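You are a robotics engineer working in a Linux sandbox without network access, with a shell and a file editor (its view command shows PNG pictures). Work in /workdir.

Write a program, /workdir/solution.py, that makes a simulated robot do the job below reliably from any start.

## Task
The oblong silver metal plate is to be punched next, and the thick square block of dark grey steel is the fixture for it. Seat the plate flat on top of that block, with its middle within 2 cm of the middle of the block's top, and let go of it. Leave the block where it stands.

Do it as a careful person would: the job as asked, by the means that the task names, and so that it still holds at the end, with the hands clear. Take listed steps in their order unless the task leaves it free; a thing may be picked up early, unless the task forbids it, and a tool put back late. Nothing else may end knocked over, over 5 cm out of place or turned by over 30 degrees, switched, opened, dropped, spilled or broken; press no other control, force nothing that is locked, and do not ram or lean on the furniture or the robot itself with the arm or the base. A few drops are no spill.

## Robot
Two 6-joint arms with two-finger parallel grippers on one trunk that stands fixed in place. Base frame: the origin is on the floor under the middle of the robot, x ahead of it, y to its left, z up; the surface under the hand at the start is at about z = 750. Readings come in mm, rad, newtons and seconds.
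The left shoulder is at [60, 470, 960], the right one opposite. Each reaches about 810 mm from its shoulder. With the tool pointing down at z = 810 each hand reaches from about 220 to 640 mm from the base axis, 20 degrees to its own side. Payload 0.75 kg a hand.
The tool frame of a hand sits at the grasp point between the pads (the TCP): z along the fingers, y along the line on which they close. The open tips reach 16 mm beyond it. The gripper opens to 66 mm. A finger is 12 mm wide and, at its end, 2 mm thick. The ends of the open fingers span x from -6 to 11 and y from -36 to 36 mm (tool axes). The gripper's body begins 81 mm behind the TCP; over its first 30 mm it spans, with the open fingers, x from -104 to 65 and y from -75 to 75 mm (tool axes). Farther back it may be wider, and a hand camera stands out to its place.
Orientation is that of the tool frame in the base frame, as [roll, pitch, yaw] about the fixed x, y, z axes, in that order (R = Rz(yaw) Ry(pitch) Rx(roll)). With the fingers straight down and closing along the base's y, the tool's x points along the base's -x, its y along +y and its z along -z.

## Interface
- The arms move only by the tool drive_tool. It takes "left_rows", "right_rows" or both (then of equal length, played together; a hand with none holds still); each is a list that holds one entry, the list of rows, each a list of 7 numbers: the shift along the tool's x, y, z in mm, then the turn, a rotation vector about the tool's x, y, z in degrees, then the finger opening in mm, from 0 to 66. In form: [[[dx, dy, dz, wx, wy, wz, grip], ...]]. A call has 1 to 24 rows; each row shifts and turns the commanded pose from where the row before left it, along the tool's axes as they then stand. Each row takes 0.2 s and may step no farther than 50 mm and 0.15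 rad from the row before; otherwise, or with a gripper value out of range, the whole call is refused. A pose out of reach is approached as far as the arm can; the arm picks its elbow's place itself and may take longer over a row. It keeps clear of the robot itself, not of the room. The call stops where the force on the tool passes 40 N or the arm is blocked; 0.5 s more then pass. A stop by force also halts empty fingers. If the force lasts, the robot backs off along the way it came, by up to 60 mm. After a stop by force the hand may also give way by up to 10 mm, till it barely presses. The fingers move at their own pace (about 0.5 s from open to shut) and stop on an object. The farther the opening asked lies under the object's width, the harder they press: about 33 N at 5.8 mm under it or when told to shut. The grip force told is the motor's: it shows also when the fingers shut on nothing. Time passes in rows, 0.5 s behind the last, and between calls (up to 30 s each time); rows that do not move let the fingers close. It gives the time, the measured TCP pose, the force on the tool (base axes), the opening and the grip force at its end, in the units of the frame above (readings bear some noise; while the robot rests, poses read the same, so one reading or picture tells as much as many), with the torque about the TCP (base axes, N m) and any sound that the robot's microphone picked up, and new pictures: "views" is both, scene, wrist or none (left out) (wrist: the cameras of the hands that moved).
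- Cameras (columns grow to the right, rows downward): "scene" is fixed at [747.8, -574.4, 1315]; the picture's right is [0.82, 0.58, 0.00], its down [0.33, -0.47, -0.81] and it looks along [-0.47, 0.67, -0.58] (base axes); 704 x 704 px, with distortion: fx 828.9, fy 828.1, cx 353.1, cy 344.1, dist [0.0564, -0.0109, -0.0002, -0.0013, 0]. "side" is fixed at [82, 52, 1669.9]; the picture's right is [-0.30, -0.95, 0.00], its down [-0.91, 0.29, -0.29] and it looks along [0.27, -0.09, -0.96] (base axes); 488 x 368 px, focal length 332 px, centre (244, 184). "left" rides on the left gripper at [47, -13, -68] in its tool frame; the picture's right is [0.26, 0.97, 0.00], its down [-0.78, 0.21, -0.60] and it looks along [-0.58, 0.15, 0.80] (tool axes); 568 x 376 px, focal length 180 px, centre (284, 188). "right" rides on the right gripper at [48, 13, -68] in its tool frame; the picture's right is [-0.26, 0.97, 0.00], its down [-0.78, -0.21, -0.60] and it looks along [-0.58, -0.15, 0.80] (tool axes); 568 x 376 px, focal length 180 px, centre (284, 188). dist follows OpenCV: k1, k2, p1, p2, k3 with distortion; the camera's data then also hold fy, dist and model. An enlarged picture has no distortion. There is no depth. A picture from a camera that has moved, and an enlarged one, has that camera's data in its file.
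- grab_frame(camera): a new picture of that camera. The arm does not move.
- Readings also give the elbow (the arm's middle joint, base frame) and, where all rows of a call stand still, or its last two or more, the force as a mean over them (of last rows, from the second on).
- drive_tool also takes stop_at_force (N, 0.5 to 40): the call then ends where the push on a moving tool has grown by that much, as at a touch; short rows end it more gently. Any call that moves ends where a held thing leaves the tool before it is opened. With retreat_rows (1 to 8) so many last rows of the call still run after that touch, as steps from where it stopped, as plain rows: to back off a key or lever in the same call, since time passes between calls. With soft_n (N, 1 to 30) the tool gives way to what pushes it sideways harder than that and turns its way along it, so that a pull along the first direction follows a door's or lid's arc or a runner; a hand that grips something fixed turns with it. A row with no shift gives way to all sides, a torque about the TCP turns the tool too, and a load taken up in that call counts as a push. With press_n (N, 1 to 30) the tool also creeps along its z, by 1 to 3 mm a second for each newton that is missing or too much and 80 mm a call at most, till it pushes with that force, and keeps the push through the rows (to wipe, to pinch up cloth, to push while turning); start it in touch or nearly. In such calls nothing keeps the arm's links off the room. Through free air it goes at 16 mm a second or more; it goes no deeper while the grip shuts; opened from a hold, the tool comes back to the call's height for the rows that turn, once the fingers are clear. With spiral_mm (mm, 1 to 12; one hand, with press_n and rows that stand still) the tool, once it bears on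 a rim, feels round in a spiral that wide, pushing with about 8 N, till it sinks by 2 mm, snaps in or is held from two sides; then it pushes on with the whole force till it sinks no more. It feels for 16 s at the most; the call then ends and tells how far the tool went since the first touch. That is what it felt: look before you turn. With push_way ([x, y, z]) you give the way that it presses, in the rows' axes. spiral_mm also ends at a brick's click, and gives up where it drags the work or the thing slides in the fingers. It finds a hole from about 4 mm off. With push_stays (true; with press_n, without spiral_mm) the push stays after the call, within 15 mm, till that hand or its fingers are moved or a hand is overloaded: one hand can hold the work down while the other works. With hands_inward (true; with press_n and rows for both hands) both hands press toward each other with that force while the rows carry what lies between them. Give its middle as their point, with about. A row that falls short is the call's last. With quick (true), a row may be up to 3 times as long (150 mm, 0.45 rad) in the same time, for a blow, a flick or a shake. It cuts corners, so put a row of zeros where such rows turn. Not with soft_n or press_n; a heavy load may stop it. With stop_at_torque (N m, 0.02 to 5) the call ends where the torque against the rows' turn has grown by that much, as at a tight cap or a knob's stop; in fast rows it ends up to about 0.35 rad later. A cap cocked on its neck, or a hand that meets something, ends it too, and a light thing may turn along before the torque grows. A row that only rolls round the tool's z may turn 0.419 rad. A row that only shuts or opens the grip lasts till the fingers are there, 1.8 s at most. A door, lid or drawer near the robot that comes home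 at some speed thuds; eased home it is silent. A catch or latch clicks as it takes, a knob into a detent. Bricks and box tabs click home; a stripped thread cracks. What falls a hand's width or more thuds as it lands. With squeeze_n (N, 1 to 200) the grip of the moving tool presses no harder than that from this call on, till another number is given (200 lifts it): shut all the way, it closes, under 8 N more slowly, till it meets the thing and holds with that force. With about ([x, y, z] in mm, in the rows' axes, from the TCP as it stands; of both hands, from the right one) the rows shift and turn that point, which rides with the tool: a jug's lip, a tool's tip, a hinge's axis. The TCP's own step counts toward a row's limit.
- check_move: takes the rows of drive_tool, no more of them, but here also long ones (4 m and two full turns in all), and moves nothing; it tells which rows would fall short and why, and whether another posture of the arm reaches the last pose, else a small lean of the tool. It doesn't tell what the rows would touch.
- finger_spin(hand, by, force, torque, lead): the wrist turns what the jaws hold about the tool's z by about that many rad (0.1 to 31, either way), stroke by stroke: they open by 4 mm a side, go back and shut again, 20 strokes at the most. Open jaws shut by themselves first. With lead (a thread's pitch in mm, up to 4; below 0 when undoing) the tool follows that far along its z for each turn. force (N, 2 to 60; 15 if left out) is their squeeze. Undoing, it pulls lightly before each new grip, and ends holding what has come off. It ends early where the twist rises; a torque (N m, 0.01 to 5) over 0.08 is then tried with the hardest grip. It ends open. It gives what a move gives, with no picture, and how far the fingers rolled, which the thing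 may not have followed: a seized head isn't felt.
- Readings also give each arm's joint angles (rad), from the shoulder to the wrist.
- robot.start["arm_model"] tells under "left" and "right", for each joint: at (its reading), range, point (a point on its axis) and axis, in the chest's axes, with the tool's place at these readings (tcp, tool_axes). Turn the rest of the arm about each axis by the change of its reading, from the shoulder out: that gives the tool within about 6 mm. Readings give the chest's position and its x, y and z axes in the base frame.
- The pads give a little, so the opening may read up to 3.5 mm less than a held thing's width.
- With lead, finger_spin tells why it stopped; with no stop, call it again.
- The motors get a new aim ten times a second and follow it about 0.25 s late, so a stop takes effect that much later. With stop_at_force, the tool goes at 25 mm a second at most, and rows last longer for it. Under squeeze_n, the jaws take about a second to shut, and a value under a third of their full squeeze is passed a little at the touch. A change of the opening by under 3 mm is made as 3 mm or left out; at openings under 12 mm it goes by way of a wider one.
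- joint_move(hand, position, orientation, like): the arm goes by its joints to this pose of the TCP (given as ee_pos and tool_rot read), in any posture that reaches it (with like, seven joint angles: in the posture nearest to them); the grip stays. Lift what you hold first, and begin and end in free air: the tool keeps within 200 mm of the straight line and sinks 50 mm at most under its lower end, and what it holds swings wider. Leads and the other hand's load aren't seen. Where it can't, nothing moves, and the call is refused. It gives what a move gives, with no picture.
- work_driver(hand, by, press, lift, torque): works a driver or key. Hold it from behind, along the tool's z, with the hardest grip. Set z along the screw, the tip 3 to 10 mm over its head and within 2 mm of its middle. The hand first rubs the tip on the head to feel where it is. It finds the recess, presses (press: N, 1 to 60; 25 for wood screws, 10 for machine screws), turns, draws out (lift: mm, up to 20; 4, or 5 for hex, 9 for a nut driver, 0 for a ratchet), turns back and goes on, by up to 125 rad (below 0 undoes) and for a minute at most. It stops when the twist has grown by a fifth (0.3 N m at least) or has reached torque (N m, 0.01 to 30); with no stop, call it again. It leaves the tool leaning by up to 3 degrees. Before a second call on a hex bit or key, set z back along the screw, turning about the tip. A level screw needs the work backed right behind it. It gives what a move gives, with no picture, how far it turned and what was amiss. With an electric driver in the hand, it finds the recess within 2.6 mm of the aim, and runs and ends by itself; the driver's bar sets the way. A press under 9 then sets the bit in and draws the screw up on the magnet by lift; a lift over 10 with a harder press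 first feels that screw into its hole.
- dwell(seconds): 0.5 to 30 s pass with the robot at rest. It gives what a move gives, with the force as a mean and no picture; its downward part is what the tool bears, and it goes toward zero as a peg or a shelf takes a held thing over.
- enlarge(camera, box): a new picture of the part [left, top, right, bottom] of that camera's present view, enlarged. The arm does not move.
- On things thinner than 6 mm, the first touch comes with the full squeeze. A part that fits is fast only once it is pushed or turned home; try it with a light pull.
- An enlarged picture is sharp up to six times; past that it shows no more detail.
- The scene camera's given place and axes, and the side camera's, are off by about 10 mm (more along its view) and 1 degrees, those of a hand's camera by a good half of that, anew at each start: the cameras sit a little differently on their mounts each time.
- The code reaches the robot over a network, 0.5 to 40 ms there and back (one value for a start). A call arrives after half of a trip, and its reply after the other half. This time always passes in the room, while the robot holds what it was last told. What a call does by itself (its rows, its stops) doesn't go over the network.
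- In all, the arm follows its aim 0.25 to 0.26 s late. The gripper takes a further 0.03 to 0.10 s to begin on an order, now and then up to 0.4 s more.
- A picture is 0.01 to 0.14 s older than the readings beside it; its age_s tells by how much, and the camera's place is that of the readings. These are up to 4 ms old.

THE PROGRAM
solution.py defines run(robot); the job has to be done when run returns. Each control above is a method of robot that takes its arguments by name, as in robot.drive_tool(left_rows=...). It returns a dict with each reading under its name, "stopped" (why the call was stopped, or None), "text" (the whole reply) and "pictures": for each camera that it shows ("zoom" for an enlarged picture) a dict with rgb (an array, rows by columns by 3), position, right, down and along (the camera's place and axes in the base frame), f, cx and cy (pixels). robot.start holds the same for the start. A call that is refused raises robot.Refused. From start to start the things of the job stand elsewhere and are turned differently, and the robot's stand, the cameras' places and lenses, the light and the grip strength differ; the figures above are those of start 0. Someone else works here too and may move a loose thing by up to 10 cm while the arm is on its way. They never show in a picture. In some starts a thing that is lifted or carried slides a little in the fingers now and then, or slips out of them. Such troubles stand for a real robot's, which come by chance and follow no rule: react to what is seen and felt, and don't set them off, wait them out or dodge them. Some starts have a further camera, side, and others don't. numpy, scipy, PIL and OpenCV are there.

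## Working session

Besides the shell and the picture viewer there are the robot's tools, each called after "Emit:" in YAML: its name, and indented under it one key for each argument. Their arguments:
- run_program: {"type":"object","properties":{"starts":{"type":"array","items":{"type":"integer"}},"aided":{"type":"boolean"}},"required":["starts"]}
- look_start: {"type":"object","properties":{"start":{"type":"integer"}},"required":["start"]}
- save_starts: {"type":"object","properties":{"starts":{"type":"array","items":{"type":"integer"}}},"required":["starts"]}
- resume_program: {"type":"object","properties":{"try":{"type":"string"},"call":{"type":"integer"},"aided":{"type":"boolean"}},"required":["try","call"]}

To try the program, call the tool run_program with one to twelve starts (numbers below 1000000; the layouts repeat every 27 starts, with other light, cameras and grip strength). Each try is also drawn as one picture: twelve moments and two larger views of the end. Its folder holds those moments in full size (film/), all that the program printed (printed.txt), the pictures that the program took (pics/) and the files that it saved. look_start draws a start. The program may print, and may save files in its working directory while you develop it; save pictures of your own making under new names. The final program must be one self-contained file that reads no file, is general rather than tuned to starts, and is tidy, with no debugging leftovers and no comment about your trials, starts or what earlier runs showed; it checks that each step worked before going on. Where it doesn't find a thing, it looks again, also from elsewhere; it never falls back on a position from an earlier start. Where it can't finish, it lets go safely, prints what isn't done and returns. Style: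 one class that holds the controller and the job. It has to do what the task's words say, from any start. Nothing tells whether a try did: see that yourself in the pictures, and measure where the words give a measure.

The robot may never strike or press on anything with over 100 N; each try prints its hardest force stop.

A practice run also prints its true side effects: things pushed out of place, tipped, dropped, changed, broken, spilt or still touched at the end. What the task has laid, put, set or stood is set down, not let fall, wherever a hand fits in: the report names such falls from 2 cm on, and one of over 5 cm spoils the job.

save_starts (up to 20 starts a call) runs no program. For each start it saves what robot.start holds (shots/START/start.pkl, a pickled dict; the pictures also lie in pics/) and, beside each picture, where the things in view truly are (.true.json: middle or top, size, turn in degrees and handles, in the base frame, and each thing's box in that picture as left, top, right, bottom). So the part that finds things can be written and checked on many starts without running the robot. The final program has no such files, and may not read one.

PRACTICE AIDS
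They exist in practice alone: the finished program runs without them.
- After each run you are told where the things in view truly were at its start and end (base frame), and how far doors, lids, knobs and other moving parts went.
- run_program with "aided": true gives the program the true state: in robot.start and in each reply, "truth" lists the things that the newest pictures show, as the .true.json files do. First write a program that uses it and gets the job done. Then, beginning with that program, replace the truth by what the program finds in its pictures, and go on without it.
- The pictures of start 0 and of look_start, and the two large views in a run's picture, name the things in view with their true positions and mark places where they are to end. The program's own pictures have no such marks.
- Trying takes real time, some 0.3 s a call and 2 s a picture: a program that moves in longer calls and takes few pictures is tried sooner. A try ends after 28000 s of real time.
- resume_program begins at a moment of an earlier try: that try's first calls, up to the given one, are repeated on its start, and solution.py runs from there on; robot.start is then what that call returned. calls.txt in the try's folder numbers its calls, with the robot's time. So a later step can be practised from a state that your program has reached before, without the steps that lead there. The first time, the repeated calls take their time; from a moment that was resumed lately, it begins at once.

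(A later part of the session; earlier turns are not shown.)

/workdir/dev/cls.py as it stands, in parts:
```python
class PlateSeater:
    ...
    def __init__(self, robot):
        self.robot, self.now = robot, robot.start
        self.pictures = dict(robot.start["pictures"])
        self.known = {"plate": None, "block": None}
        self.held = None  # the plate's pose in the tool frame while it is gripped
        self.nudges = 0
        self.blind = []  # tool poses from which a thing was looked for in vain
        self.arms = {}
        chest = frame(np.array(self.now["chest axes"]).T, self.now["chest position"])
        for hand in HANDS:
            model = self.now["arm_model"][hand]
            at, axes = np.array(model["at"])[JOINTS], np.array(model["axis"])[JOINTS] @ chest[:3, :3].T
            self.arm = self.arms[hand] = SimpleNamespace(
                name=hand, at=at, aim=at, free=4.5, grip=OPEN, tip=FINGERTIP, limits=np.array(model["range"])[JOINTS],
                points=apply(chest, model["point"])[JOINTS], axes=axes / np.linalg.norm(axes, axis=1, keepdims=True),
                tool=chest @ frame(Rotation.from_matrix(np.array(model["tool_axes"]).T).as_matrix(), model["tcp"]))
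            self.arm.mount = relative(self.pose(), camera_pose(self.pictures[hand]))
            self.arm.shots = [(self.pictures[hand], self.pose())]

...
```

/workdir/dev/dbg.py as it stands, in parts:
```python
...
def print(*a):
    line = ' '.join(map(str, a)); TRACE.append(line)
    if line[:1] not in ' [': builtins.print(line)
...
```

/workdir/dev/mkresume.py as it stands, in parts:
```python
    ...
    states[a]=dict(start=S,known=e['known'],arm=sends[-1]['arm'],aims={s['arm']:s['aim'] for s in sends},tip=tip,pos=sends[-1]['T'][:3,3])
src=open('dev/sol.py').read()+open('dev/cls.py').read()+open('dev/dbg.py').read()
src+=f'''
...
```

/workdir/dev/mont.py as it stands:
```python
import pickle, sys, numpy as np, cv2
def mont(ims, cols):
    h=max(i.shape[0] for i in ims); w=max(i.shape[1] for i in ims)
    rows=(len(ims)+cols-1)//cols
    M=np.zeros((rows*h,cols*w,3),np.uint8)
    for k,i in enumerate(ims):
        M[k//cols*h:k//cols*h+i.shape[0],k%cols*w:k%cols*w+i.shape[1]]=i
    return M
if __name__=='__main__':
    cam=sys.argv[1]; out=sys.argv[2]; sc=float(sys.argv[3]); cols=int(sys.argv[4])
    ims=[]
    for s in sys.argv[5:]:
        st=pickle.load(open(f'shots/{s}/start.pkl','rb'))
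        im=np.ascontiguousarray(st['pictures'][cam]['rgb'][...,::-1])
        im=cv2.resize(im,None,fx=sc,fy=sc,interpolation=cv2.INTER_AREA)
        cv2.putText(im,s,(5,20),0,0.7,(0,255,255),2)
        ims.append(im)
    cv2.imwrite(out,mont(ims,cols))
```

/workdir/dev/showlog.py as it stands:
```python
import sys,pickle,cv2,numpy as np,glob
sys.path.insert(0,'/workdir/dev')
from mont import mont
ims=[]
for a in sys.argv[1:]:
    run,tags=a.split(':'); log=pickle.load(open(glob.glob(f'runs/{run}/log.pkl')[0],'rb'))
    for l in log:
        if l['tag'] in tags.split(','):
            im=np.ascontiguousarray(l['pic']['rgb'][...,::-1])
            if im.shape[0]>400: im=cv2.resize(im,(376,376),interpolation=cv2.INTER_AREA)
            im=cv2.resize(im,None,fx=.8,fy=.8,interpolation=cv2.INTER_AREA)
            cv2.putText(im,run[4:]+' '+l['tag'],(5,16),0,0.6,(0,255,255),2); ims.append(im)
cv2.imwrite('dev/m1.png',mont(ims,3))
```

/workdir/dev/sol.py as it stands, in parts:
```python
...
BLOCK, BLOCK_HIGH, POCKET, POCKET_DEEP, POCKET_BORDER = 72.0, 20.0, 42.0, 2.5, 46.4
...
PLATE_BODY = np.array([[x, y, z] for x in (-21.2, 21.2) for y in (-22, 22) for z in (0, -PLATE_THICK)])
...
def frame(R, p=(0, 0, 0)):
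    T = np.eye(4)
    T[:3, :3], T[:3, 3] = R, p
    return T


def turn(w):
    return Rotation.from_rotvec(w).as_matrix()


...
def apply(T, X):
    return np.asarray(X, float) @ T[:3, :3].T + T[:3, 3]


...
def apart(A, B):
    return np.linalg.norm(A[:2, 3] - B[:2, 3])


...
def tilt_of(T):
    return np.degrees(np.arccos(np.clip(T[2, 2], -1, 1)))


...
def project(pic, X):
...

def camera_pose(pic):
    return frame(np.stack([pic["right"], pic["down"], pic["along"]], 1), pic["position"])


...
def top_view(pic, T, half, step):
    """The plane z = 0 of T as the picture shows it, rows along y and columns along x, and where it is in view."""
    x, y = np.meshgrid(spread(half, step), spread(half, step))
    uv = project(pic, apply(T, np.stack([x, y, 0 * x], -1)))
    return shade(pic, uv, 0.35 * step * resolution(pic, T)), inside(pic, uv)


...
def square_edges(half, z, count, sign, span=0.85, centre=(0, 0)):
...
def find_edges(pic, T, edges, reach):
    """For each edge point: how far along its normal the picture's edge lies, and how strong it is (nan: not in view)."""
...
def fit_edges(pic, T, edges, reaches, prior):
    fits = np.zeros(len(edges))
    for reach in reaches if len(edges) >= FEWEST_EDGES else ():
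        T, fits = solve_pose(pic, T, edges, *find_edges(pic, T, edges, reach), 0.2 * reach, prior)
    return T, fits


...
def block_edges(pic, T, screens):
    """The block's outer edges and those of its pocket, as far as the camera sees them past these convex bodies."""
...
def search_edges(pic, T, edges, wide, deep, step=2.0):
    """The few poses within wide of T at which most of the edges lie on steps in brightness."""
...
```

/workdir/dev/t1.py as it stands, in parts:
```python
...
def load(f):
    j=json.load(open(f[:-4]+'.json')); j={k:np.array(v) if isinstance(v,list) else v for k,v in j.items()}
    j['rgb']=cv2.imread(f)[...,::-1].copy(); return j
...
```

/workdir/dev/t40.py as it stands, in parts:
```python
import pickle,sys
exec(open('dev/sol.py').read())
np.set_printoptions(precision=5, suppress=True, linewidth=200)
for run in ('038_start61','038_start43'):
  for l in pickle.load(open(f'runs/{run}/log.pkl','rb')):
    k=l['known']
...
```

```bash
cd /workdir; python3 - <<'EOF'
s=open('dev/sol.py').read()
s=s.replace('''    return np.degrees(np.arccos(np.clip(T[2, 2], -1, 1)))''','''    return np.degrees(np.arctan2(np.hypot(*T[:2, 2]), T[2, 2]))''')
s=s.replace('''def camera_pose(pic):
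    return frame(np.stack([pic["right"], pic["down"], pic["along"]], 1), pic["position"])''','''def camera_pose(pic):
    return from_axes([pic["right"], pic["down"], pic["along"]], pic["position"])''')
s=s.replace('''def turn(w):''','''def from_axes(axes, p):
    """The pose with these axes, made exactly square."""
    return frame(Rotation.from_matrix(np.transpose(axes)).as_matrix(), p)


def turn(w):''')
open('dev/sol.py','w').write(s)
s=open('dev/cls.py').read()
s=s.replace('''frame(np.array(self.now["chest axes"]).T, self.now["chest position"])''','''from_axes(self.now["chest axes"], self.now["chest position"])''')
s=s.replace('''frame(Rotation.from_matrix(np.array(model["tool_axes"]).T).as_matrix(), model["tcp"])''','''from_axes(model["tool_axes"], model["tcp"])''')
open('dev/cls.py','w').write(s)
EOF
cat > dev/t41.py <<'EOF'
# all candidates of fit_block on logged zooms, with labels
import pickle,sys,glob,time
exec(open('dev/sol.py').read())
out=[]
for f in sorted(glob.glob('runs/039_*/log.pkl'))[int(sys.argv[1])::2]:
    for l in pickle.load(open(f,'rb')):
        if 'guess' not in l: continue
        pic,T=l['pic'],l['guess']; B=np.array(l['truth']['steel punching block']['centre'][:2])
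        d=np.linalg.norm(T[:2,3]-B)
        outer,pocket=block_edges(pic,T,[]); C=[]
        for guess in [T]+search_edges(pic, T, np.vstack([outer, pocket[pocket[:, 2] == 0][::2]]), 14, 18):
            M = fit_edges(pic, guess, block_edges(pic, guess, [])[0], (4, 2.8, 1.8, 1.2), guess)[0]
            o,p = block_edges(pic, M, [])
            M, fits = fit_edges(pic, M, np.vstack([o,p]), (0.9, 0.7), guess)
            C.append((M,fits,len(o)))
        pic.pop('grey')
        out.append(dict(name=f[5:-8]+':'+l['tag'],cam=l['cam'],pic=pic,T=T,d=d,C=C))
pickle.dump(out,open(f'dev/blockcases{sys.argv[1]}.pkl','wb'))
EOF
(OMP_NUM_THREADS=1 python3 dev/t41.py 0 & OMP_NUM_THREADS=1 python3 dev/t41.py 1; wait); cat > dev/t42.py <<'EOF'
import pickle,sys
exec(open('dev/sol.py').read())
np.set_printoptions(precision=2, suppress=True, linewidth=200)
A=pickle.load(open('dev/blockcases0.pkl','rb'))+pickle.load(open('dev/blockcases1.pkl','rb'))
rows=[]
for c in A:
    best=None
    for M,fits,n in c['C']:
        w=np.r_[np.ones(n),np.full(len(fits)-n,.4)]; g,b=w@(fits==1),w@(fits==0)
        r=(g/(g+b+1e-9),np.nansum(fits[:n])/max(n,1),np.nansum(fits[n:])/max(len(fits)-n,1),M[2,3]-770,tilt_of(M))
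        if r[1]>.55 and r[4]<12 and (best is None or r[0]>best[0]): best=r
    if best: rows.append((best[0],c['name'],c['cam'],round(c['d']),np.array(best)))
print(len(A))
for r in sorted(rows,key=lambda r:-r[0])[:70]: print(*r[1:])
EOF
python3 dev/t42.py
```

```text
312
039_start77:3 scene 15 [0.99 0.99 1.   1.48 0.77]
039_start81:10 side 9 [ 0.99  1.    0.97 -3.35  1.35]
039_start79:10 side 9 [  0.99   0.99   0.99 -12.13   0.87]
039_start77:20 right 17 [ 0.99  0.99  0.99 -6.45  4.23]
039_start83:8 scene 69 [ 0.98  0.9   0.98 17.76  1.02]
039_start76:10 side 17 [  0.97   0.97   0.97 -11.     0.65]
039_start83:10 side 15 [ 0.96  0.96  0.96 -1.12  0.36]
039_start72:2 scene 31 [  0.96   0.95   0.98 -14.46   0.49]
039_start83:20 right 9 [ 0.96  0.95  0.98 -2.37  2.61]
039_start73:10 side 7 [ 0.96  0.98  0.92 -2.17  0.57]
039_start77:2 scene 6 [0.95 0.93 1.   1.4  0.83]
039_start77:10 side 6 [ 0.95  0.96  0.93 -0.94  0.67]
039_start81:2 scene 20 [  0.95   0.98   0.88 -18.06   1.42]
039_start54:10 side 9 [ 0.95  0.96  0.92 -5.52  0.62]
039_start79:2 scene 22 [0.95 0.93 0.98 0.86 1.39]
039_start76:3 scene 17 [ 0.95  0.93  0.98 19.25  0.49]
039_start73:20 right 34 [  0.94   0.65   0.82 -18.59   2.32]
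039_start74:10 side 15 [0.94 0.93 0.96 1.13 1.01]
039_start75:10 side 7 [ 0.94  0.91  0.99 -5.52  0.66]
039_start76:2 scene 24 [ 0.94  0.92  0.98 19.35  0.48]
039_start81:3 scene 39 [  0.94   0.95   0.89 -18.07   1.38]
039_start79:3 scene 39 [0.93 0.92 0.96 0.61 1.34]
039_start76:20 right 12 [0.93 0.92 0.96 0.45 2.21]
039_start73:2 scene 15 [ 0.93  0.91  0.98 -9.03  0.68]
039_start78:2 scene 13 [ 0.91  0.88  0.98 -6.19  0.4 ]
039_start73:3 scene 31 [ 0.9   0.86  0.99 -8.72  0.9 ]
039_start74:2 scene 15 [ 0.9   0.89  0.94 -8.13  0.58]
039_start78:20 right 4 [ 0.9   0.88  0.94 10.39  2.62]
039_start78:10 side 9 [0.89 0.88 0.93 5.92 2.06]
039_start80:2 scene 30 [ 0.88  0.84  1.   17.39  0.68]
039_start72:10 side 10 [ 0.88  0.85  0.96 -7.65  0.9 ]
039_start83:2 scene 60 [ 0.88  0.84  0.97 17.59  1.25]
039_start80:3 scene 14 [ 0.88  0.84  0.98 16.78  0.69]
039_start72:20 right 9 [0.87 0.86 0.9  5.99 6.84]
039_start83:5 scene 45 [ 0.86  0.83  0.93 17.54  1.44]
039_start80:10 side 16 [  0.85   1.     0.52 -14.48   1.14]
039_start54:2 scene 31 [  0.85   0.82   0.94 -28.74   0.97]
039_start75:2 scene 13 [0.85 0.91 0.69 6.57 1.21]
039_start83:3 scene 256 [ 0.84  0.86  0.77 -0.36  2.93]
039_start72:5 scene 381 [  0.82   0.89   0.64 -41.41   7.76]
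039_start54:16 side 434 [0.81 0.88 0.67 6.02 1.57]
039_start74:16 side 303 [  0.81   0.84   0.74 -46.97  10.46]
039_start75:3 scene 361 [ 0.8   0.88  0.63 -0.57  4.35]
039_start73:7 scene 366 [  0.8    0.83   0.73 -15.27   9.04]
039_start74:21 right 11 [ 0.8   0.85  0.67 -3.58  1.86]
039_start54:12 side 419 [ 0.79  0.81  0.74 19.38  1.46]
039_start76:14 side 291 [  0.79   0.85   0.6  -23.79   1.63]
039_start81:8 scene 426 [ 0.77  0.78  0.75 -6.75  1.29]
039_start78:3 scene 277 [ 0.77  0.81  0.67 -6.1   7.46]
039_start73:6 scene 374 [  0.76   0.82   0.63 -22.72   7.7 ]
039_start80:33 right 413 [  0.76   0.84   0.59 -15.69   1.34]
039_start78:7 scene 264 [ 0.76  0.82  0.62 12.4   3.4 ]
039_start76:11 side 309 [0.76 0.8  0.67 7.92 3.33]
039_start81:4 scene 416 [  0.76   0.82   0.6  -14.65   2.43]
039_start75:16 side 307 [  0.76   0.81   0.62 -12.28   4.4 ]
039_start72:26 right 374 [0.75 0.78 0.53 8.53 6.01]
039_start74:15 side 365 [  0.75   0.86   0.49 -26.43   2.56]
039_start54:6 scene 437 [  0.75   0.86   0.48 -66.39   3.83]
039_start75:7 scene 350 [ 0.75  0.77  0.68 13.39  4.32]
039_start78:34 right 255 [ 0.75  0.82  0.57 -5.56  4.3 ]
039_start77:21 right 197 [0.74 0.83 0.53 9.53 0.76]
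039_start75:14 side 380 [ 0.74  0.81  0.57 15.05  4.38]
039_start73:34 right 375 [  0.74   0.77   0.68 -10.97   6.63]
039_start80:6 scene 437 [  0.74   0.83   0.46 -15.94   6.84]
039_start78:33 right 246 [  0.74   0.65   0.48 -14.39   2.87]
039_start73:21 right 262 [0.73 0.82 0.53 6.71 1.76]
039_start73:23 right 199 [0.73 0.8  0.59 3.18 2.35]
039_start54:4 scene 452 [ 0.73  0.74  0.72 -0.65  4.1 ]
039_start54:35 right 413 [  0.73   0.81   0.54 -15.88   2.94]
039_start81:35 right 417 [  0.73   0.74   0.47 -16.13   3.78]
```

```bash
cd /workdir; cat > dev/t43.py <<'EOF'
import pickle,sys
exec(open('dev/sol.py').read())
np.set_printoptions(precision=2, suppress=True, linewidth=200)
A=pickle.load(open('dev/blockcases0.pkl','rb'))+pickle.load(open('dev/blockcases1.pkl','rb'))
def feats(pic,M):
    view,seen=top_view(pic,M,32,2.0)
    v=view[seen]
    rough=np.percentile(v,90)-np.percentile(v,10)
    g=np.hypot(*np.gradient(view))[seen]
    top=square_edges(BLOCK/2-.15,-.15,14,0,.93)
    off,st=find_edges(pic,M,top,0.7)
    sides=np.nanmedian(st.reshape(4,-1),1)
    lip=square_edges(POCKET_BORDER/2,0,9,1); off,st2=find_edges(pic,M,lip,0.7)
    return np.r_[np.exp(np.median(v))-15,rough,np.percentile(g,90),np.sort(sides),np.sort(np.nanmedian(st2.reshape(4,-1),1))]
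rows=[]
for c in A:
    best=None
    for M,fits,n in c['C']:
        w=np.r_[np.ones(n),np.full(len(fits)-n,.4)]; g,b=w@(fits==1),w@(fits==0)
        r=(g/(g+b+1e-9),np.nansum(fits[:n])/max(n,1),M[2,3]-770,tilt_of(M))
        if r[1]>.55 and r[3]<12 and r[0]>.67 and abs(r[2])<40 and (best is None or r[0]>best[0][0]): best=r,M
    if best: rows.append((c['d']>100,-best[0][0],c['name'][4:],c['cam'],round(best[0][0],2),feats(c['pic'],best[1])))
for r in sorted(rows,key=lambda r:r[:2]): print('NEG' if r[0] else 'POS',*r[2:])
EOF
python3 dev/t43.py 2>/dev/null
```

```text
POS start77:3 scene 0.99 [74.37  0.26  0.19  0.46  0.47  0.66  0.71  0.09  0.1   0.1   0.1 ]
POS start81:10 side 0.99 [95.66  0.21  0.09  0.17  0.43  0.54  0.56  0.11  0.11  0.12  0.14]
POS start79:10 side 0.99 [117.51   0.31   0.1    0.36   0.71   0.73   1.01   0.12   0.13   0.15   0.15]
POS start77:20 right 0.99 [72.33  0.39  0.11  0.45  0.5   0.53  0.64  0.1   0.13  0.14  0.16]
POS start83:8 scene 0.98 [106.33   0.28   0.24   0.36   0.39   0.52   0.55   0.06   0.06   0.06   0.07]
POS start76:10 side 0.97 [86.64  0.2   0.1   0.28  0.45  0.5   0.68  0.12  0.13  0.15  0.16]
POS start83:10 side 0.96 [95.56  0.16  0.09  0.34  0.39  0.4   0.67  0.12  0.12  0.13  0.14]
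POS start72:2 scene 0.96 [54.53  0.19  0.13  0.33  0.45  0.63  0.7   0.1   0.11  0.11  0.13]
POS start83:20 right 0.96 [73.27  0.29  0.12  0.48  0.49  0.57  0.81  0.1   0.11  0.12  0.15]
POS start73:10 side 0.96 [70.9   0.15  0.09  0.29  0.33  0.36  0.52  0.1   0.11  0.13  0.15]
POS start77:2 scene 0.95 [74.44  0.26  0.19  0.48  0.48  0.65  0.72  0.09  0.1   0.1   0.1 ]
POS start77:10 side 0.95 [109.55   0.25   0.08   0.45   0.48   0.72   0.81   0.09   0.11   0.12   0.13]
POS start81:2 scene 0.95 [47.47  0.28  0.1   0.58  0.7   0.82  0.85  0.13  0.14  0.14  0.15]
POS start54:10 side 0.95 [137.45   0.17   0.09   0.39   0.48   0.5    0.69   0.05   0.06   0.07   0.07]
POS start79:2 scene 0.95 [68.2   0.19  0.11  0.26  0.36  0.55  0.62  0.11  0.11  0.13  0.14]
POS start76:3 scene 0.95 [75.14  0.17  0.09  0.28  0.56  0.58  0.85  0.11  0.12  0.13  0.15]
POS start73:20 right 0.94 [63.    0.39  0.12  0.55  0.55  0.88   nan  0.11  0.13  0.13  0.15]
POS start74:10 side 0.94 [123.67   0.28   0.11   0.42   0.45   0.5    0.58   0.1    0.11   0.12   0.12]
POS start75:10 side 0.94 [82.48  0.33  0.1   0.47  0.76  1.09  1.18  0.07  0.09  0.09  0.13]
POS start76:2 scene 0.94 [75.08  0.17  0.09  0.25  0.52  0.53  0.71  0.09  0.12  0.12  0.13]
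POS start81:3 scene 0.94 [46.29  0.28  0.1   0.63  0.78  0.9   0.92  0.14  0.15  0.16  0.18]
POS start79:3 scene 0.93 [70.8   0.2   0.12  0.25  0.38  0.55  0.62  0.1   0.13  0.13  0.15]
POS start76:20 right 0.93 [74.51  0.32  0.12  0.3   0.35  0.42  0.43  0.08  0.1   0.11  0.12]
POS start73:2 scene 0.93 [48.05  0.2   0.1   0.23  0.36  0.47  0.49  0.07  0.08  0.11  0.12]
POS start78:2 scene 0.91 [73.63  0.22  0.1   0.47  0.47  0.61  0.61  0.1   0.1   0.12  0.14]
POS start73:3 scene 0.9 [48.1   0.2   0.1   0.22  0.34  0.49  0.52  0.07  0.08  0.09  0.1 ]
POS start74:2 scene 0.9 [56.75  0.17  0.09  0.47  0.57  0.61  0.68  0.11  0.11  0.11  0.12]
POS start78:20 right 0.9 [81.01  0.4   0.11  0.3   0.36  0.41  0.59  0.07  0.07  0.07  0.1 ]
POS start78:10 side 0.89 [105.52   0.25   0.1    0.19   0.34   0.35   0.46   0.12   0.12   0.13   0.14]
POS start80:2 scene 0.88 [56.82  0.2   0.12  0.28  0.32  0.49  0.54  0.09  0.1   0.13  0.13]
POS start72:10 side 0.88 [120.16   0.24   0.08   0.23   0.32   0.55   0.57   0.07   0.08   0.1    0.11]
POS start83:2 scene 0.88 [81.02  0.26  0.23  0.37  0.38  0.51  0.56  0.05  0.05  0.05  0.05]
POS start80:3 scene 0.88 [56.82  0.21  0.12  0.3   0.33  0.45  0.54  0.08  0.09  0.12  0.12]
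POS start72:20 right 0.87 [72.87  0.35  0.17  0.41  0.43  0.51  0.65  0.08  0.09  0.09  0.11]
POS start83:5 scene 0.86 [106.21   0.27   0.24   0.35   0.38   0.52   0.55   0.05   0.05   0.06   0.06]
POS start80:10 side 0.85 [142.3    0.16   0.08   0.25   0.51   0.54   0.83   0.     0.01   0.01   0.01]
POS start54:2 scene 0.85 [61.14  0.21  0.09  0.35  0.61  0.68  0.73  0.1   0.12  0.12  0.13]
POS start75:2 scene 0.85 [100.92   0.2    0.15   0.41   0.49   0.53   0.88   0.02   0.02   0.02   0.03]
POS start74:21 right 0.8 [60.66  0.23  0.14  0.26  0.4   0.53  0.55  0.07  0.09  0.13  0.14]
NEG start83:3 scene 0.84 [12.01  0.13  0.04  0.02  0.04  0.81  0.98  0.02  0.03  0.03  0.04]
NEG start54:16 side 0.81 [6.27 0.37 0.24 0.05 0.11 1.12 1.46 0.03 0.03 0.07 0.08]
NEG start75:3 scene 0.8 [6.63 0.1  0.11 0.06 0.46 0.99 1.17 0.02 0.05 0.05 0.06]
NEG start73:7 scene 0.8 [2.28 0.1  0.13 0.06 0.3  0.7  0.71 0.03 0.04 0.05 0.05]
NEG start54:12 side 0.79 [5.67 0.18 0.19 0.04 0.05 0.34 1.53 0.05 0.05 0.06 0.07]
NEG start76:14 side 0.79 [9.7  0.44 0.13 0.08 0.1  1.22 1.28 0.03 0.03 0.05 0.08]
NEG start74:16 side 0.78 [7.53 0.43 0.37 0.05 0.14 0.87 1.65 0.02 0.03 0.03 0.03]
NEG start81:8 scene 0.77 [4.46 0.51 0.26 0.04 0.05 0.88 1.19 0.04 0.04 0.04 0.06]
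NEG start78:3 scene 0.77 [8.86 0.08 0.1  0.06 0.29 0.83 1.04 0.05 0.05 0.06 0.06]
NEG start73:6 scene 0.76 [2.29 0.11 0.08 0.05 0.06 0.31 0.71 0.03 0.04 0.05 0.06]
NEG start80:33 right 0.76 [3.9  0.4  0.19 0.03 0.22 0.88 0.89 0.01 0.03 0.04 0.31]
NEG start78:7 scene 0.76 [6.72 1.22 0.29 0.02 0.07 0.09 0.82 0.05 0.05 0.05 0.08]
NEG start76:11 side 0.76 [12.47  1.28  0.21  0.03  0.05  0.29  0.79  0.02  0.04  0.05  0.05]
NEG start81:4 scene 0.76 [5.51 0.44 0.19 0.04 0.06 0.83 1.2  0.04 0.04 0.04 0.05]
NEG start75:16 side 0.76 [36.2   0.38  0.1   0.04  0.04  0.05  0.37  0.02  0.03  0.04  0.05]
NEG start72:26 right 0.75 [18.19  0.47  0.07  0.03  0.26  0.66  0.97  0.02  0.02  0.02  0.03]
NEG start74:15 side 0.75 [75.65  0.28  0.17  0.04  0.04  0.04  1.93  0.02  0.02  0.03  0.04]
NEG start75:7 scene 0.75 [3.9  0.15 0.14 0.08 0.43 0.96 1.31 0.03 0.06 0.06 0.08]
NEG start78:34 right 0.75 [12.29  0.25  0.22  0.04  0.14  0.19  0.47  0.02  0.03  0.04  0.05]
NEG start77:21 right 0.74 [54.13  0.58  0.28  0.02  0.03  0.03  0.05  0.02  0.02  0.02  0.02]
NEG start75:14 side 0.74 [50.49  0.23  0.12  0.05  0.06  0.06  0.42  0.02  0.02  0.03  0.03]
NEG start54:6 scene 0.74 [4.63 0.19 0.22 0.06 0.14 0.8  0.88 0.06 0.06 0.07 0.07]
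NEG start73:34 right 0.74 [9.49 0.93 0.23 0.06 0.07 0.21 1.27 0.04 0.04 0.06 0.43]
NEG start80:6 scene 0.74 [2.89 0.06 0.15 0.04 0.6  0.76 0.81 0.02 0.03 0.03 0.04]
NEG start78:33 right 0.74 [7.73 0.08 0.11 0.04 0.79 0.83 0.99 0.02 0.02 0.02 0.03]
NEG start73:21 right 0.73 [54.03  0.74  0.26  0.04  0.04  0.06  0.35  0.02  0.03  0.04  0.67]
NEG start73:23 right 0.73 [42.35  0.08  0.03  0.03  0.03  0.03  0.03  0.02  0.02  0.03  0.03]
NEG start54:4 scene 0.73 [4.67 0.42 0.31 0.05 0.07 0.89 0.94 0.05 0.06 0.06 0.08]
NEG start54:35 right 0.73 [7.73 0.07 0.09 0.03 0.34 0.86 0.96 0.02 0.02 0.03 0.03]
NEG start81:35 right 0.73 [8.01 0.07 0.19 0.02 0.98 0.99 1.02 0.02 0.02 0.02 0.02]
NEG start81:14 side 0.73 [33.52  0.39  0.07  0.04  0.04  0.05  0.53  0.01  0.01  0.02  0.02]
NEG start81:16 side 0.73 [39.8   0.75  0.22  0.03  0.04  0.11  0.16  0.02  0.02  0.05  0.05]
NEG start83:11 side 0.72 [7.2  0.24 0.05 0.03 0.25 1.02 1.02 0.01 0.01 0.02 0.03]
NEG start72:28 right 0.72 [11.22  0.59  0.15  0.04  0.61  0.62  1.02  0.02  0.02  0.04  0.05]
NEG start79:4 scene 0.72 [33.07  0.58  0.16  0.02  0.03  0.42  0.68  0.02  0.02  0.03  0.04]
NEG start79:34 right 0.72 [9.27 1.24 0.25 0.03 0.05 0.22 1.1  0.02 0.02 0.02 1.11]
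NEG start83:26 right 0.72 [12.63  0.22  0.08  0.03  0.03  0.86  1.04  0.02  0.04  0.04  0.04]
NEG start80:14 side 0.71 [39.57  0.48  0.1   0.03  0.05  0.07  0.26  0.01  0.03  0.03  0.04]
NEG start81:7 scene 0.71 [54.27  0.26  0.17  0.03  0.03  0.07  0.81  0.01  0.02  0.02  0.02]
NEG start73:8 scene 0.71 [41.83  0.29  0.16  0.03  0.03  0.08  0.68  0.02  0.02  0.02  0.03]
NEG start83:32 right 0.71 [54.93  0.4   0.17  0.03  0.04  0.21  0.27  0.02  0.02  0.02  0.03]
NEG start75:13 side 0.71 [44.54  0.43  0.17  0.04  0.08  0.47  0.73  0.02  0.03  0.03  0.07]
NEG start73:5 scene 0.7 [42.29  0.33  0.17  0.02  0.03  0.03  0.65  0.02  0.03  0.03  0.14]
NEG start76:12 side 0.7 [56.96  0.15  0.12  0.04  0.05  0.07  0.29  0.02  0.02  0.02  0.03]
NEG start79:7 scene 0.7 [32.83  0.59  0.15  0.03  0.03  0.4   0.69  0.02  0.02  0.03  0.04]
NEG start79:20 right 0.7 [63.41  0.46  0.21  0.02  0.02  0.03  0.03  0.01  0.01  0.02  0.03]
NEG start81:15 side 0.7 [56.45  0.81  0.26  0.03  0.1   0.1   0.17  0.01  0.02  0.03  0.08]
NEG start54:15 side 0.7 [74.04  0.33  0.2   0.03  0.04  0.27  0.93  0.    0.01  0.02  0.03]
NEG start76:16 side 0.7 [75.46  0.21  0.15  0.03  0.05  0.07  0.12  0.    0.01  0.02  0.03]
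NEG start76:35 right 0.7 [14.86  0.38  0.18  0.03  0.03  0.35  0.92  0.01  0.04  0.04  0.06]
NEG start75:6 scene 0.7 [46.9   0.46  0.37  0.02  0.03  0.04  1.01  0.02  0.02  0.02  0.15]
NEG start83:22 right 0.7 [24.27  0.28  0.09  0.02  0.03  0.33  0.52  0.    0.02  0.03  0.04]
NEG start54:14 side 0.69 [59.42  0.2   0.12  0.04  0.05  0.06  0.12  0.    0.03  0.03  0.04]
NEG start73:15 side 0.69 [52.03  0.19  0.14  0.04  0.05  0.05  0.16  0.    0.02  0.02  0.03]
NEG start76:34 right 0.69 [54.97  0.39  0.23  0.03  0.03  0.12  0.57  0.01  0.02  0.02  0.02]
NEG start83:7 scene 0.69 [59.21  0.96  0.21  0.02  0.02  0.03  0.59  0.01  0.01  0.02  0.03]
NEG start74:14 side 0.69 [27.54  0.47  0.2   0.03  0.04  0.04  0.17  0.03  0.03  0.03  0.04]
NEG start77:32 right 0.69 [7.48 0.36 0.28 0.02 0.05 0.99 1.05 0.01 0.02 0.02 0.02]
NEG start81:11 side 0.69 [57.54  0.13  0.08  0.04  0.05  0.05  0.07  0.    0.02  0.03  0.03]
NEG start76:13 side 0.68 [44.66  0.25  0.13  0.03  0.03  0.03  0.03  0.01  0.02  0.02  0.04]
NEG start81:12 side 0.68 [34.03  0.4   0.12  0.03  0.04  0.06  0.87  0.    0.01  0.02  0.02]
NEG start73:27 right 0.68 [63.48  0.19  0.08  0.02  0.03  0.04  0.04  0.01  0.01  0.02  0.02]
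NEG start76:15 side 0.68 [46.99  0.71  0.25  0.03  0.03  0.03  0.07  0.01  0.01  0.01  0.03]
NEG start73:28 right 0.68 [52.19  0.7   0.23  0.03  0.05  0.05  0.06  0.02  0.03  0.03  0.04]
NEG start77:26 right 0.68 [58.1   0.27  0.11  0.03  0.03  0.32  0.55  0.01  0.02  0.02  0.03]
NEG start83:16 side 0.68 [14.48  0.48  0.04  0.02  0.96  1.07  1.18  0.01  0.01  0.02  0.02]
NEG start74:12 side 0.68 [66.33  0.41  0.19  0.04  0.04  0.04  0.08  0.02  0.02  0.03  0.03]
NEG start73:29 right 0.67 [36.21  0.39  0.15  0.01  0.02  0.03  0.37  0.01  0.01  0.01  0.02]
NEG start73:32 right 0.67 [51.49  0.35  0.24  0.02  0.03  0.17  0.99  0.    0.02  0.02  0.02]
NEG start78:26 right 0.67 [20.26  0.79  0.17  0.04  0.34  0.67  0.97  0.01  0.02  0.03  0.04]
```

```bash
cd /workdir; cat > dev/t44.py <<'EOF'
import pickle,sys,glob
exec(open('dev/sol.py').read())
np.set_printoptions(precision=2, suppress=True, linewidth=200)
def feat(pic,M,screens):
    e=block_edges(pic,M,screens)[0]; e=e[e[:,2]>-1]
    st=find_edges(pic,M,e,0.7)[1]
    return np.r_[np.nanpercentile(st,[12,18,30,50]),np.isfinite(st).sum(), np.exp(np.median(top_view(pic,M,32,2)[0]))-15]
A=pickle.load(open('dev/blockcases0.pkl','rb'))+pickle.load(open('dev/blockcases1.pkl','rb'))
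P,N=[],[]
for c in A:
    for M,fits,n in c['C']:
        w=np.r_[np.ones(n),np.full(len(fits)-n,.4)]; g,b=w@(fits==1),w@(fits==0)
        if np.nansum(fits[:n])>.55*n and g>2.1*b and tilt_of(M)<12 and abs(M[2,3]-770)<42 and c['d']>100: N.append((feat(c['pic'],M,[]),c['name'],c['cam']))
    c['pic'].pop('grey',0)
print(len(N))
for r in sorted(N,key=lambda r:-r[0][1])[:8]: print('NEG',*r)
for f in sorted(glob.glob('runs/0[23]*/log.pkl')):
    if '039' in f or '038_start54' in f: continue
    L=pickle.load(open(f,'rb'))
    for a,b in zip(L,L[1:]):
        if 'guess' not in a or 'known' not in b or a['radius']<60 or a['radius']==63: continue
        M=b['known']['block']; M0=a['known']['block']
        if M is None or (M0 is not None and np.allclose(M[:3,3],M0[:3,3])) or apart(M,a['guess'])>45: continue
        pl=b['known']['plate']; scr=[apply(pl,PLATE_BODY)] if pl is not None and apart(pl,M)<70 else []
        P.append((feat(a['pic'],M,scr),f[5:-8]+':'+a['tag'],a['cam'],a['radius'],len(scr)))
print(len(P))
S=[p for p in P if p[3]==66]; print(len(S))
for r in sorted(S,key=lambda r:r[0][1])[:12]: print('SEARCH',*r)
for r in sorted(P,key=lambda r:r[0][1])[:15]: print('ALL',*r)
print(np.percentile([p[0][1] for p in P],[5,10,20,50]))
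EOF
python3 dev/t44.py 2>&1 | grep -v Warn
```

```text
154
NEG [ 0.09  0.1   0.37  0.49 56.    3.9 ] 039_start75:7 scene
NEG [ 0.08  0.1   0.92  1.01 56.    3.86] 039_start75:7 scene
NEG [ 0.05  0.09  0.11  0.22 56.    5.66] 039_start54:12 side
NEG [ 0.05  0.09  0.95  1.05 56.    6.57] 039_start75:3 scene
NEG [ 0.06  0.09  0.77  0.95 56.    6.25] 039_start54:16 side
NEG [ 0.07  0.08  0.66  0.74 56.    4.63] 039_start54:4 scene
NEG [ 0.07  0.08  0.11  0.18 56.    6.55] 039_start78:7 scene
NEG [ 0.05  0.08  0.11  0.21 56.    4.63] 039_start54:6 scene
206
32
SEARCH [ 0.02  0.02  0.02  0.04 35.   81.51] 038_start50:76 right 66 1
SEARCH [  0.12   0.14   0.34   0.44  56.   316.59] 038_start43:9 right 66 0
SEARCH [  0.17   0.18   0.39   0.47  47.   135.07] 038_start50:165 right 66 1
SEARCH [  0.18   0.2    0.32   0.47  49.   102.71] 038_start50:123 right 66 1
SEARCH [  0.16   0.2    0.3    0.37  56.   133.94] 038_start57:113 left 66 0
SEARCH [  0.18   0.2    0.38   0.52  56.   128.91] 029_start33:9 right 66 0
SEARCH [ 0.18  0.2   0.47  0.52 48.   95.2 ] 038_start50:111 right 66 1
SEARCH [  0.17   0.2    0.37   0.66  56.   120.97] 029_start45:9 right 66 0
SEARCH [  0.17   0.2    0.42   0.5   48.   104.99] 038_start50:135 right 66 1
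SEARCH [  0.18   0.21   0.44   0.51  56.   139.38] 029_start50:253 right 66 1
SEARCH [ 0.19  0.22  0.24  0.27 56.   55.82] 038_start57:78 right 66 0
SEARCH [  0.19   0.22   0.43   0.49  56.   114.04] 038_start50:8 right 66 0
ALL [  0.     0.01   0.02   0.37  56.   225.27] 029_start43:56 right 60 1
ALL [  0.01   0.01   0.03   0.33  46.   256.1 ] 029_start43:42 right 68 1
ALL [  0.01   0.01   0.02   0.37  56.   224.58] 029_start43:57 right 60 1
ALL [ 0.01  0.01  0.03  0.41 56.   73.29] 029_start33:48 right 60 1
ALL [  0.01   0.01   0.02   0.34  56.   227.54] 029_start43:70 right 60 1
ALL [ 0.01  0.01  0.02  0.02 56.   86.83] 038_start50:80 right 60 1
ALL [  0.01   0.01   0.02   0.37  56.   192.14] 038_start43:37 right 60 1
ALL [  0.01   0.01   0.06   0.4   56.   117.25] 038_start67:89 left 60 1
ALL [ 0.01  0.01  0.02  0.04 47.   76.04] 038_start50:78 right 68 1
ALL [ 0.01  0.01  0.06  0.38 56.   77.61] 029_start33:50 right 60 1
ALL [  0.01   0.01   0.08   0.36  56.   199.54] 038_start43:65 right 60 1
ALL [  0.01   0.01   0.05   0.38  56.   208.51] 038_start43:51 right 60 1
ALL [  0.01   0.02   0.05   0.4   56.   232.91] 029_start43:44 right 60 1
ALL [  0.01   0.02   0.06   0.36  56.   189.11] 038_start43:55 right 60 1
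ALL [ 0.02  0.02  0.02  0.04 35.   81.51] 038_start50:76 right 66 1
[0.01 0.02 0.05 0.16]
```

```bash
cd /workdir; python3 dev/showlog.py 038_start50:72,73,74,75,76,78,80 038_start43:9,37; grep -v '^    free' runs/038_start50/trace.txt | cut -c1-200 | awk '/see#7[0-9]|see#8[0-9]|see#6[6-9]|Setback|==/' | head -40
```

```text
[0 0s] == locate plate right
[2 0s] == locate block right
[5 10s] == inspect block right
[8 15s] == inspect plate right
[11 20s] == pick right
Setback: the arm was stopped: stopped in row 1 (right hand): the held thing left the tool; the commanded pose is now the measured one.
[35 42s] == inspect block right
[38 47s] == inspect plate right
[41 52s] == pick right
  see#71 right plate P [ 645.8 -148.3  800.5] [139.7  -2.   -4.5] tip [-2.6  0.1 -3. ] TRUE [650.0, -134.0, 791.0] 142.0 3 B [316.0, -6.0] -6.0
[71 77s] == carry right
  see#74 right block P [302.1 -18.8 805.4] [81.6 -0.9 11.3] tip [-2.1  0.1  0. ] TRUE [312.0, -13.0, 802.0] 85.0 8 B [316.0, -6.0] -6.0
  see#76 right block B [332.3 -21.6 764.3] [76.1 -4.1  2.3] rel [-1.7 31.6 40. ] [5.5 3.3 9.3] tip [-2.1  0.1  0.1] TRUE [312.0, -13.0, 802.0] 85.0 8 B [316.0, -6.0] -6.0
  see#78 right block B [346.7 -17.6 770.8] [-11.4  -0.2  -0.8] rel [-21.4  -7.4  34.4] [-1.4  8.4  5.6] tip [-2.1  0.1  0.1] TRUE [333.0, -14.0, 803.0] 80.0 7 B [316.0, -6.0] -6.0
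[78 87s] == lower right
  see#80 right block B [361.3 -18.9 770.4] [-10.3   0.7  -1.5] rel [-19.7  -3.6  16.2] [-1.3  5.5  0.5] tip [-2.1  0.1  0.1] TRUE [351.0, -13.0, 785.0] 82.0 3 B [316.0, -6.0] -6.0
[102 105s] == work_home right
Setback: the block is not seen where it was.
[105 108s] == inspect plate right
[108 113s] == inspect block right
[111 114s] == pick right
Setback: the plate is not seen where it was.
[117 126s] == inspect plate right
[120 131s] == inspect block right
[123 133s] == pick right
Setback: the plate is not seen where it was.
[129 144s] == inspect plate right
[132 150s] == inspect block right
[135 152s] == pick right
[157 174s] == carry right
Setback: the arm was stopped: stopped in row 14 (right hand): the held thing left the tool; the commanded pose is now the measured one.
[159 179s] == inspect plate right
[162 182s] == inspect block right
[165 183s] == pick right
[187 203s] == carry right
[189 206s] == lower right
[219 227s] == work_home right
[222 230s] == withdraw right
```

View /workdir/dev/m1.png

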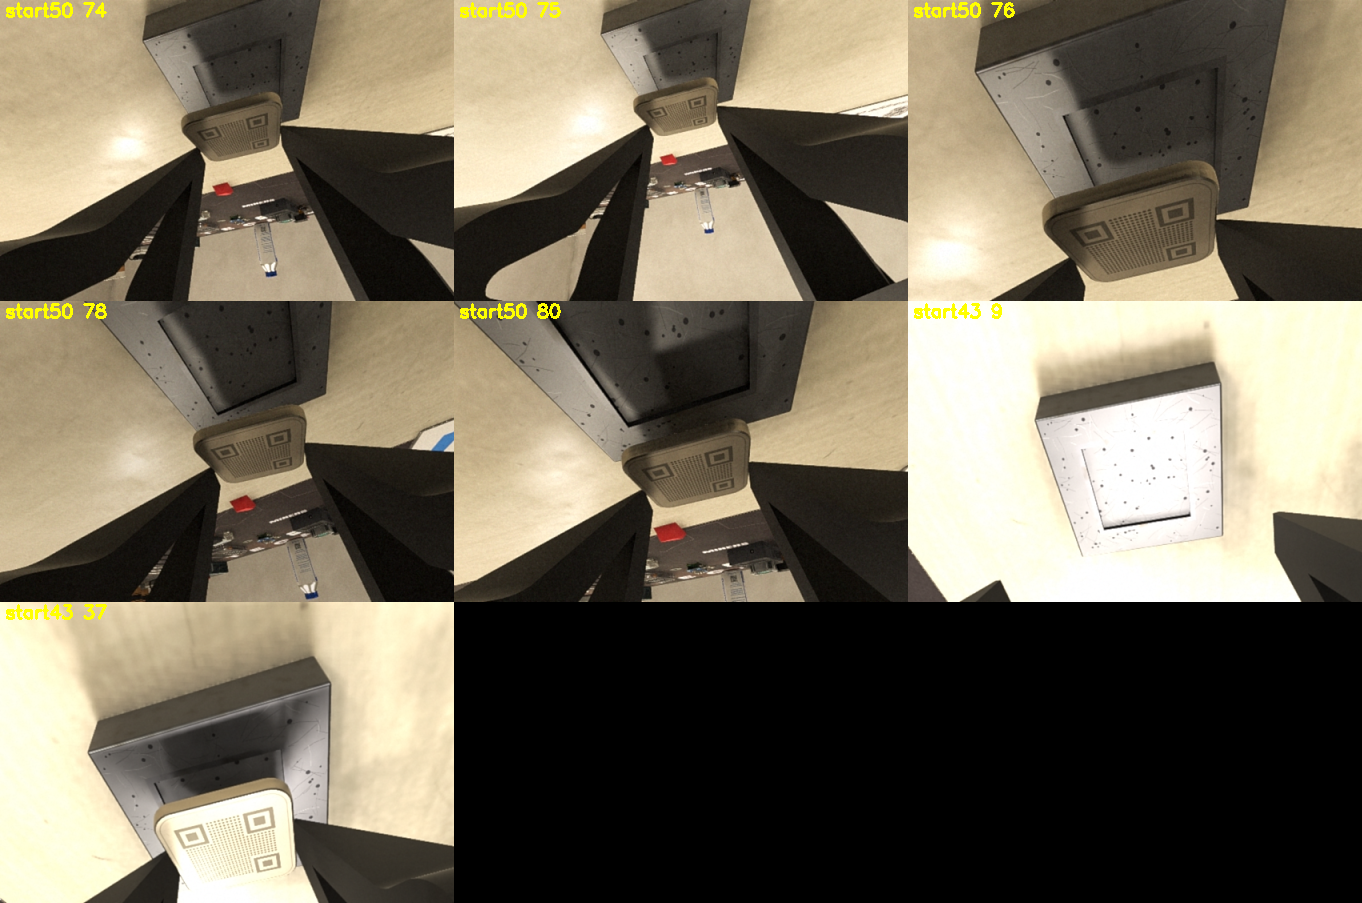

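```bash
cd /workdir; grep -v '^    free' runs/038_start50/trace.txt | cut -c1-200 | awk '/see#3[5-9]|see#4[0-1]/' ; grep -A3 '^\[71' runs/038_start50/trace.txt | cut -c1-200; cat > dev/t45.py <<'EOF'
import pickle,sys
exec(open('dev/sol.py').read()+open('dev/cls.py').read())
np.set_printoptions(precision=1, suppress=True, linewidth=200)
run,tag=sys.argv[1].split(':')
L=pickle.load(open(f'runs/{run}/log.pkl','rb')); i=[l['tag'] for l in L].index(tag); l=L[i]
pic,T=l['pic'],l['guess']; wide=l['radius']-52; screens=[apply(L[i+1]['known']['plate'],PLATE_BODY)]
outer,pocket=block_edges(pic,T,screens)
print('guess',T[:3,3],np.degrees(Rotation.from_matrix(T[:3,:3]).as_euler('ZYX')))
im=np.ascontiguousarray(pic['rgb'][...,::-1]); ims=[]
for guess in [T]+search_edges(pic, T, np.vstack([outer, pocket[pocket[:, 2] == 0][::2]]), wide, int(sys.argv[2])):
    M = fit_edges(pic, guess, block_edges(pic, guess, screens)[0], (4, 2.8, 1.8, 1.2), guess)[0]
    outer, pocket = block_edges(pic, M, screens); E=np.vstack([outer, pocket])
    M, fits = fit_edges(pic, M, E, (0.9, 0.7), guess); fits=np.where(np.isnan(fits),np.nan,fits>0.012)
    print('  ',guess[:3,3],'->',M[:3,3],np.degrees(Rotation.from_matrix(M[:3,:3]).as_euler('ZYX')),'outer',np.nansum(fits[:len(outer)]),len(outer),'all',np.nansum(fits),np.isfinite(fits).sum())
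    i=im.copy()
    for u,f in zip(project(pic,apply(M,E[:,:3])),fits): cv2.circle(i,tuple(u.astype(int)),2,(0,255,0) if f==1 else (0,0,255),-1)
    ims.append(i)
from mont import mont
cv2.imwrite('dev/m1.png',mont(ims[:2],2))
EOF
python3 dev/t45.py 038_start50:74 7;  python3 dev/t45.py 038_start50:74 18
```

```text
  see#38 right block B [307.2 -16.1 779.9] [81.4 -1.7  3.3] TRUE [642.0, -144.0, 753.0] 143.0 0 B [316.0, -6.0] -6.0
  see#41 right plate P [ 635.4 -151.4  762.9] [140.4  -3.4  -2. ] TRUE [642.0, -144.0, 753.0] 143.0 0 B [316.0, -6.0] -6.0
[71 77s] == carry right
  move [309. -21. 825.] lean 26 miss [ 3.3 -2.7 -5.9] [-1.2 -0.5 -0.1] push -9.6 F [6.7, 16.1, -8.2]
  see#74 right block P [302.1 -18.8 805.4] [81.6 -0.9 11.3] tip [-2.1  0.1  0. ] TRUE [312.0, -13.0, 802.0] 85.0 8 B [316.0, -6.0] -6.0
  see#76 right block B [332.3 -21.6 764.3] [76.1 -4.1  2.3] rel [-1.7 31.6 40. ] [5.5 3.3 9.3] tip [-2.1  0.1  0.1] TRUE [312.0, -13.0, 802.0] 85.0 8 B [316.0, -6.0] -6.0
guess [307.2 -16.1 779.9] [-8.5  3.3  1.7]
   [307.2 -16.1 779.9] -> [309.5 -14.7 778.2] [-10.5   1.3  -3. ] outer 35.0 53 all 50.0 75
   [303.1 -13.9 776.1] -> [304.6 -11.3 770.7] [-9.4  3.6 -0. ] outer 37.0 56 all 66.0 75
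   [328.5 -19.8 780.1] -> [331.2 -20.3 777.4] [-10.4   2.9   1.9] outer 32.0 62 all 32.0 62
   [303.8 -12.1 776.4] -> [304.6 -11.3 770.7] [-9.4  3.6 -0. ] outer 37.0 56 all 66.0 75
   [300.8 -15.9 780.6] -> [301.3 -13.9 780.9] [-10.9   1.1  -4.2] outer 29.0 54 all 44.0 70
guess [307.2 -16.1 779.9] [-8.5  3.3  1.7]
   [307.2 -16.1 779.9] -> [309.5 -14.7 778.2] [-10.5   1.3  -3. ] outer 35.0 53 all 50.0 75
   [304.1 -11.3 770.3] -> [304.6 -11.3 770.7] [-9.4  3.6 -0. ] outer 37.0 56 all 66.0 75
   [305.4 -12.  771.6] -> [304.6 -11.3 770.7] [-9.4  3.6 -0. ] outer 37.0 56 all 67.0 75
   [309.3  -9.9 762.2] -> [307.6  -8.2 768. ] [-12.2  -2.2  -7.3] outer 30.0 56 all 59.0 83
   [306.8 -12.7 772.8] -> [304.6 -11.3 770.7] [-9.4  3.6 -0. ] outer 37.0 56 all 66.0 75
```

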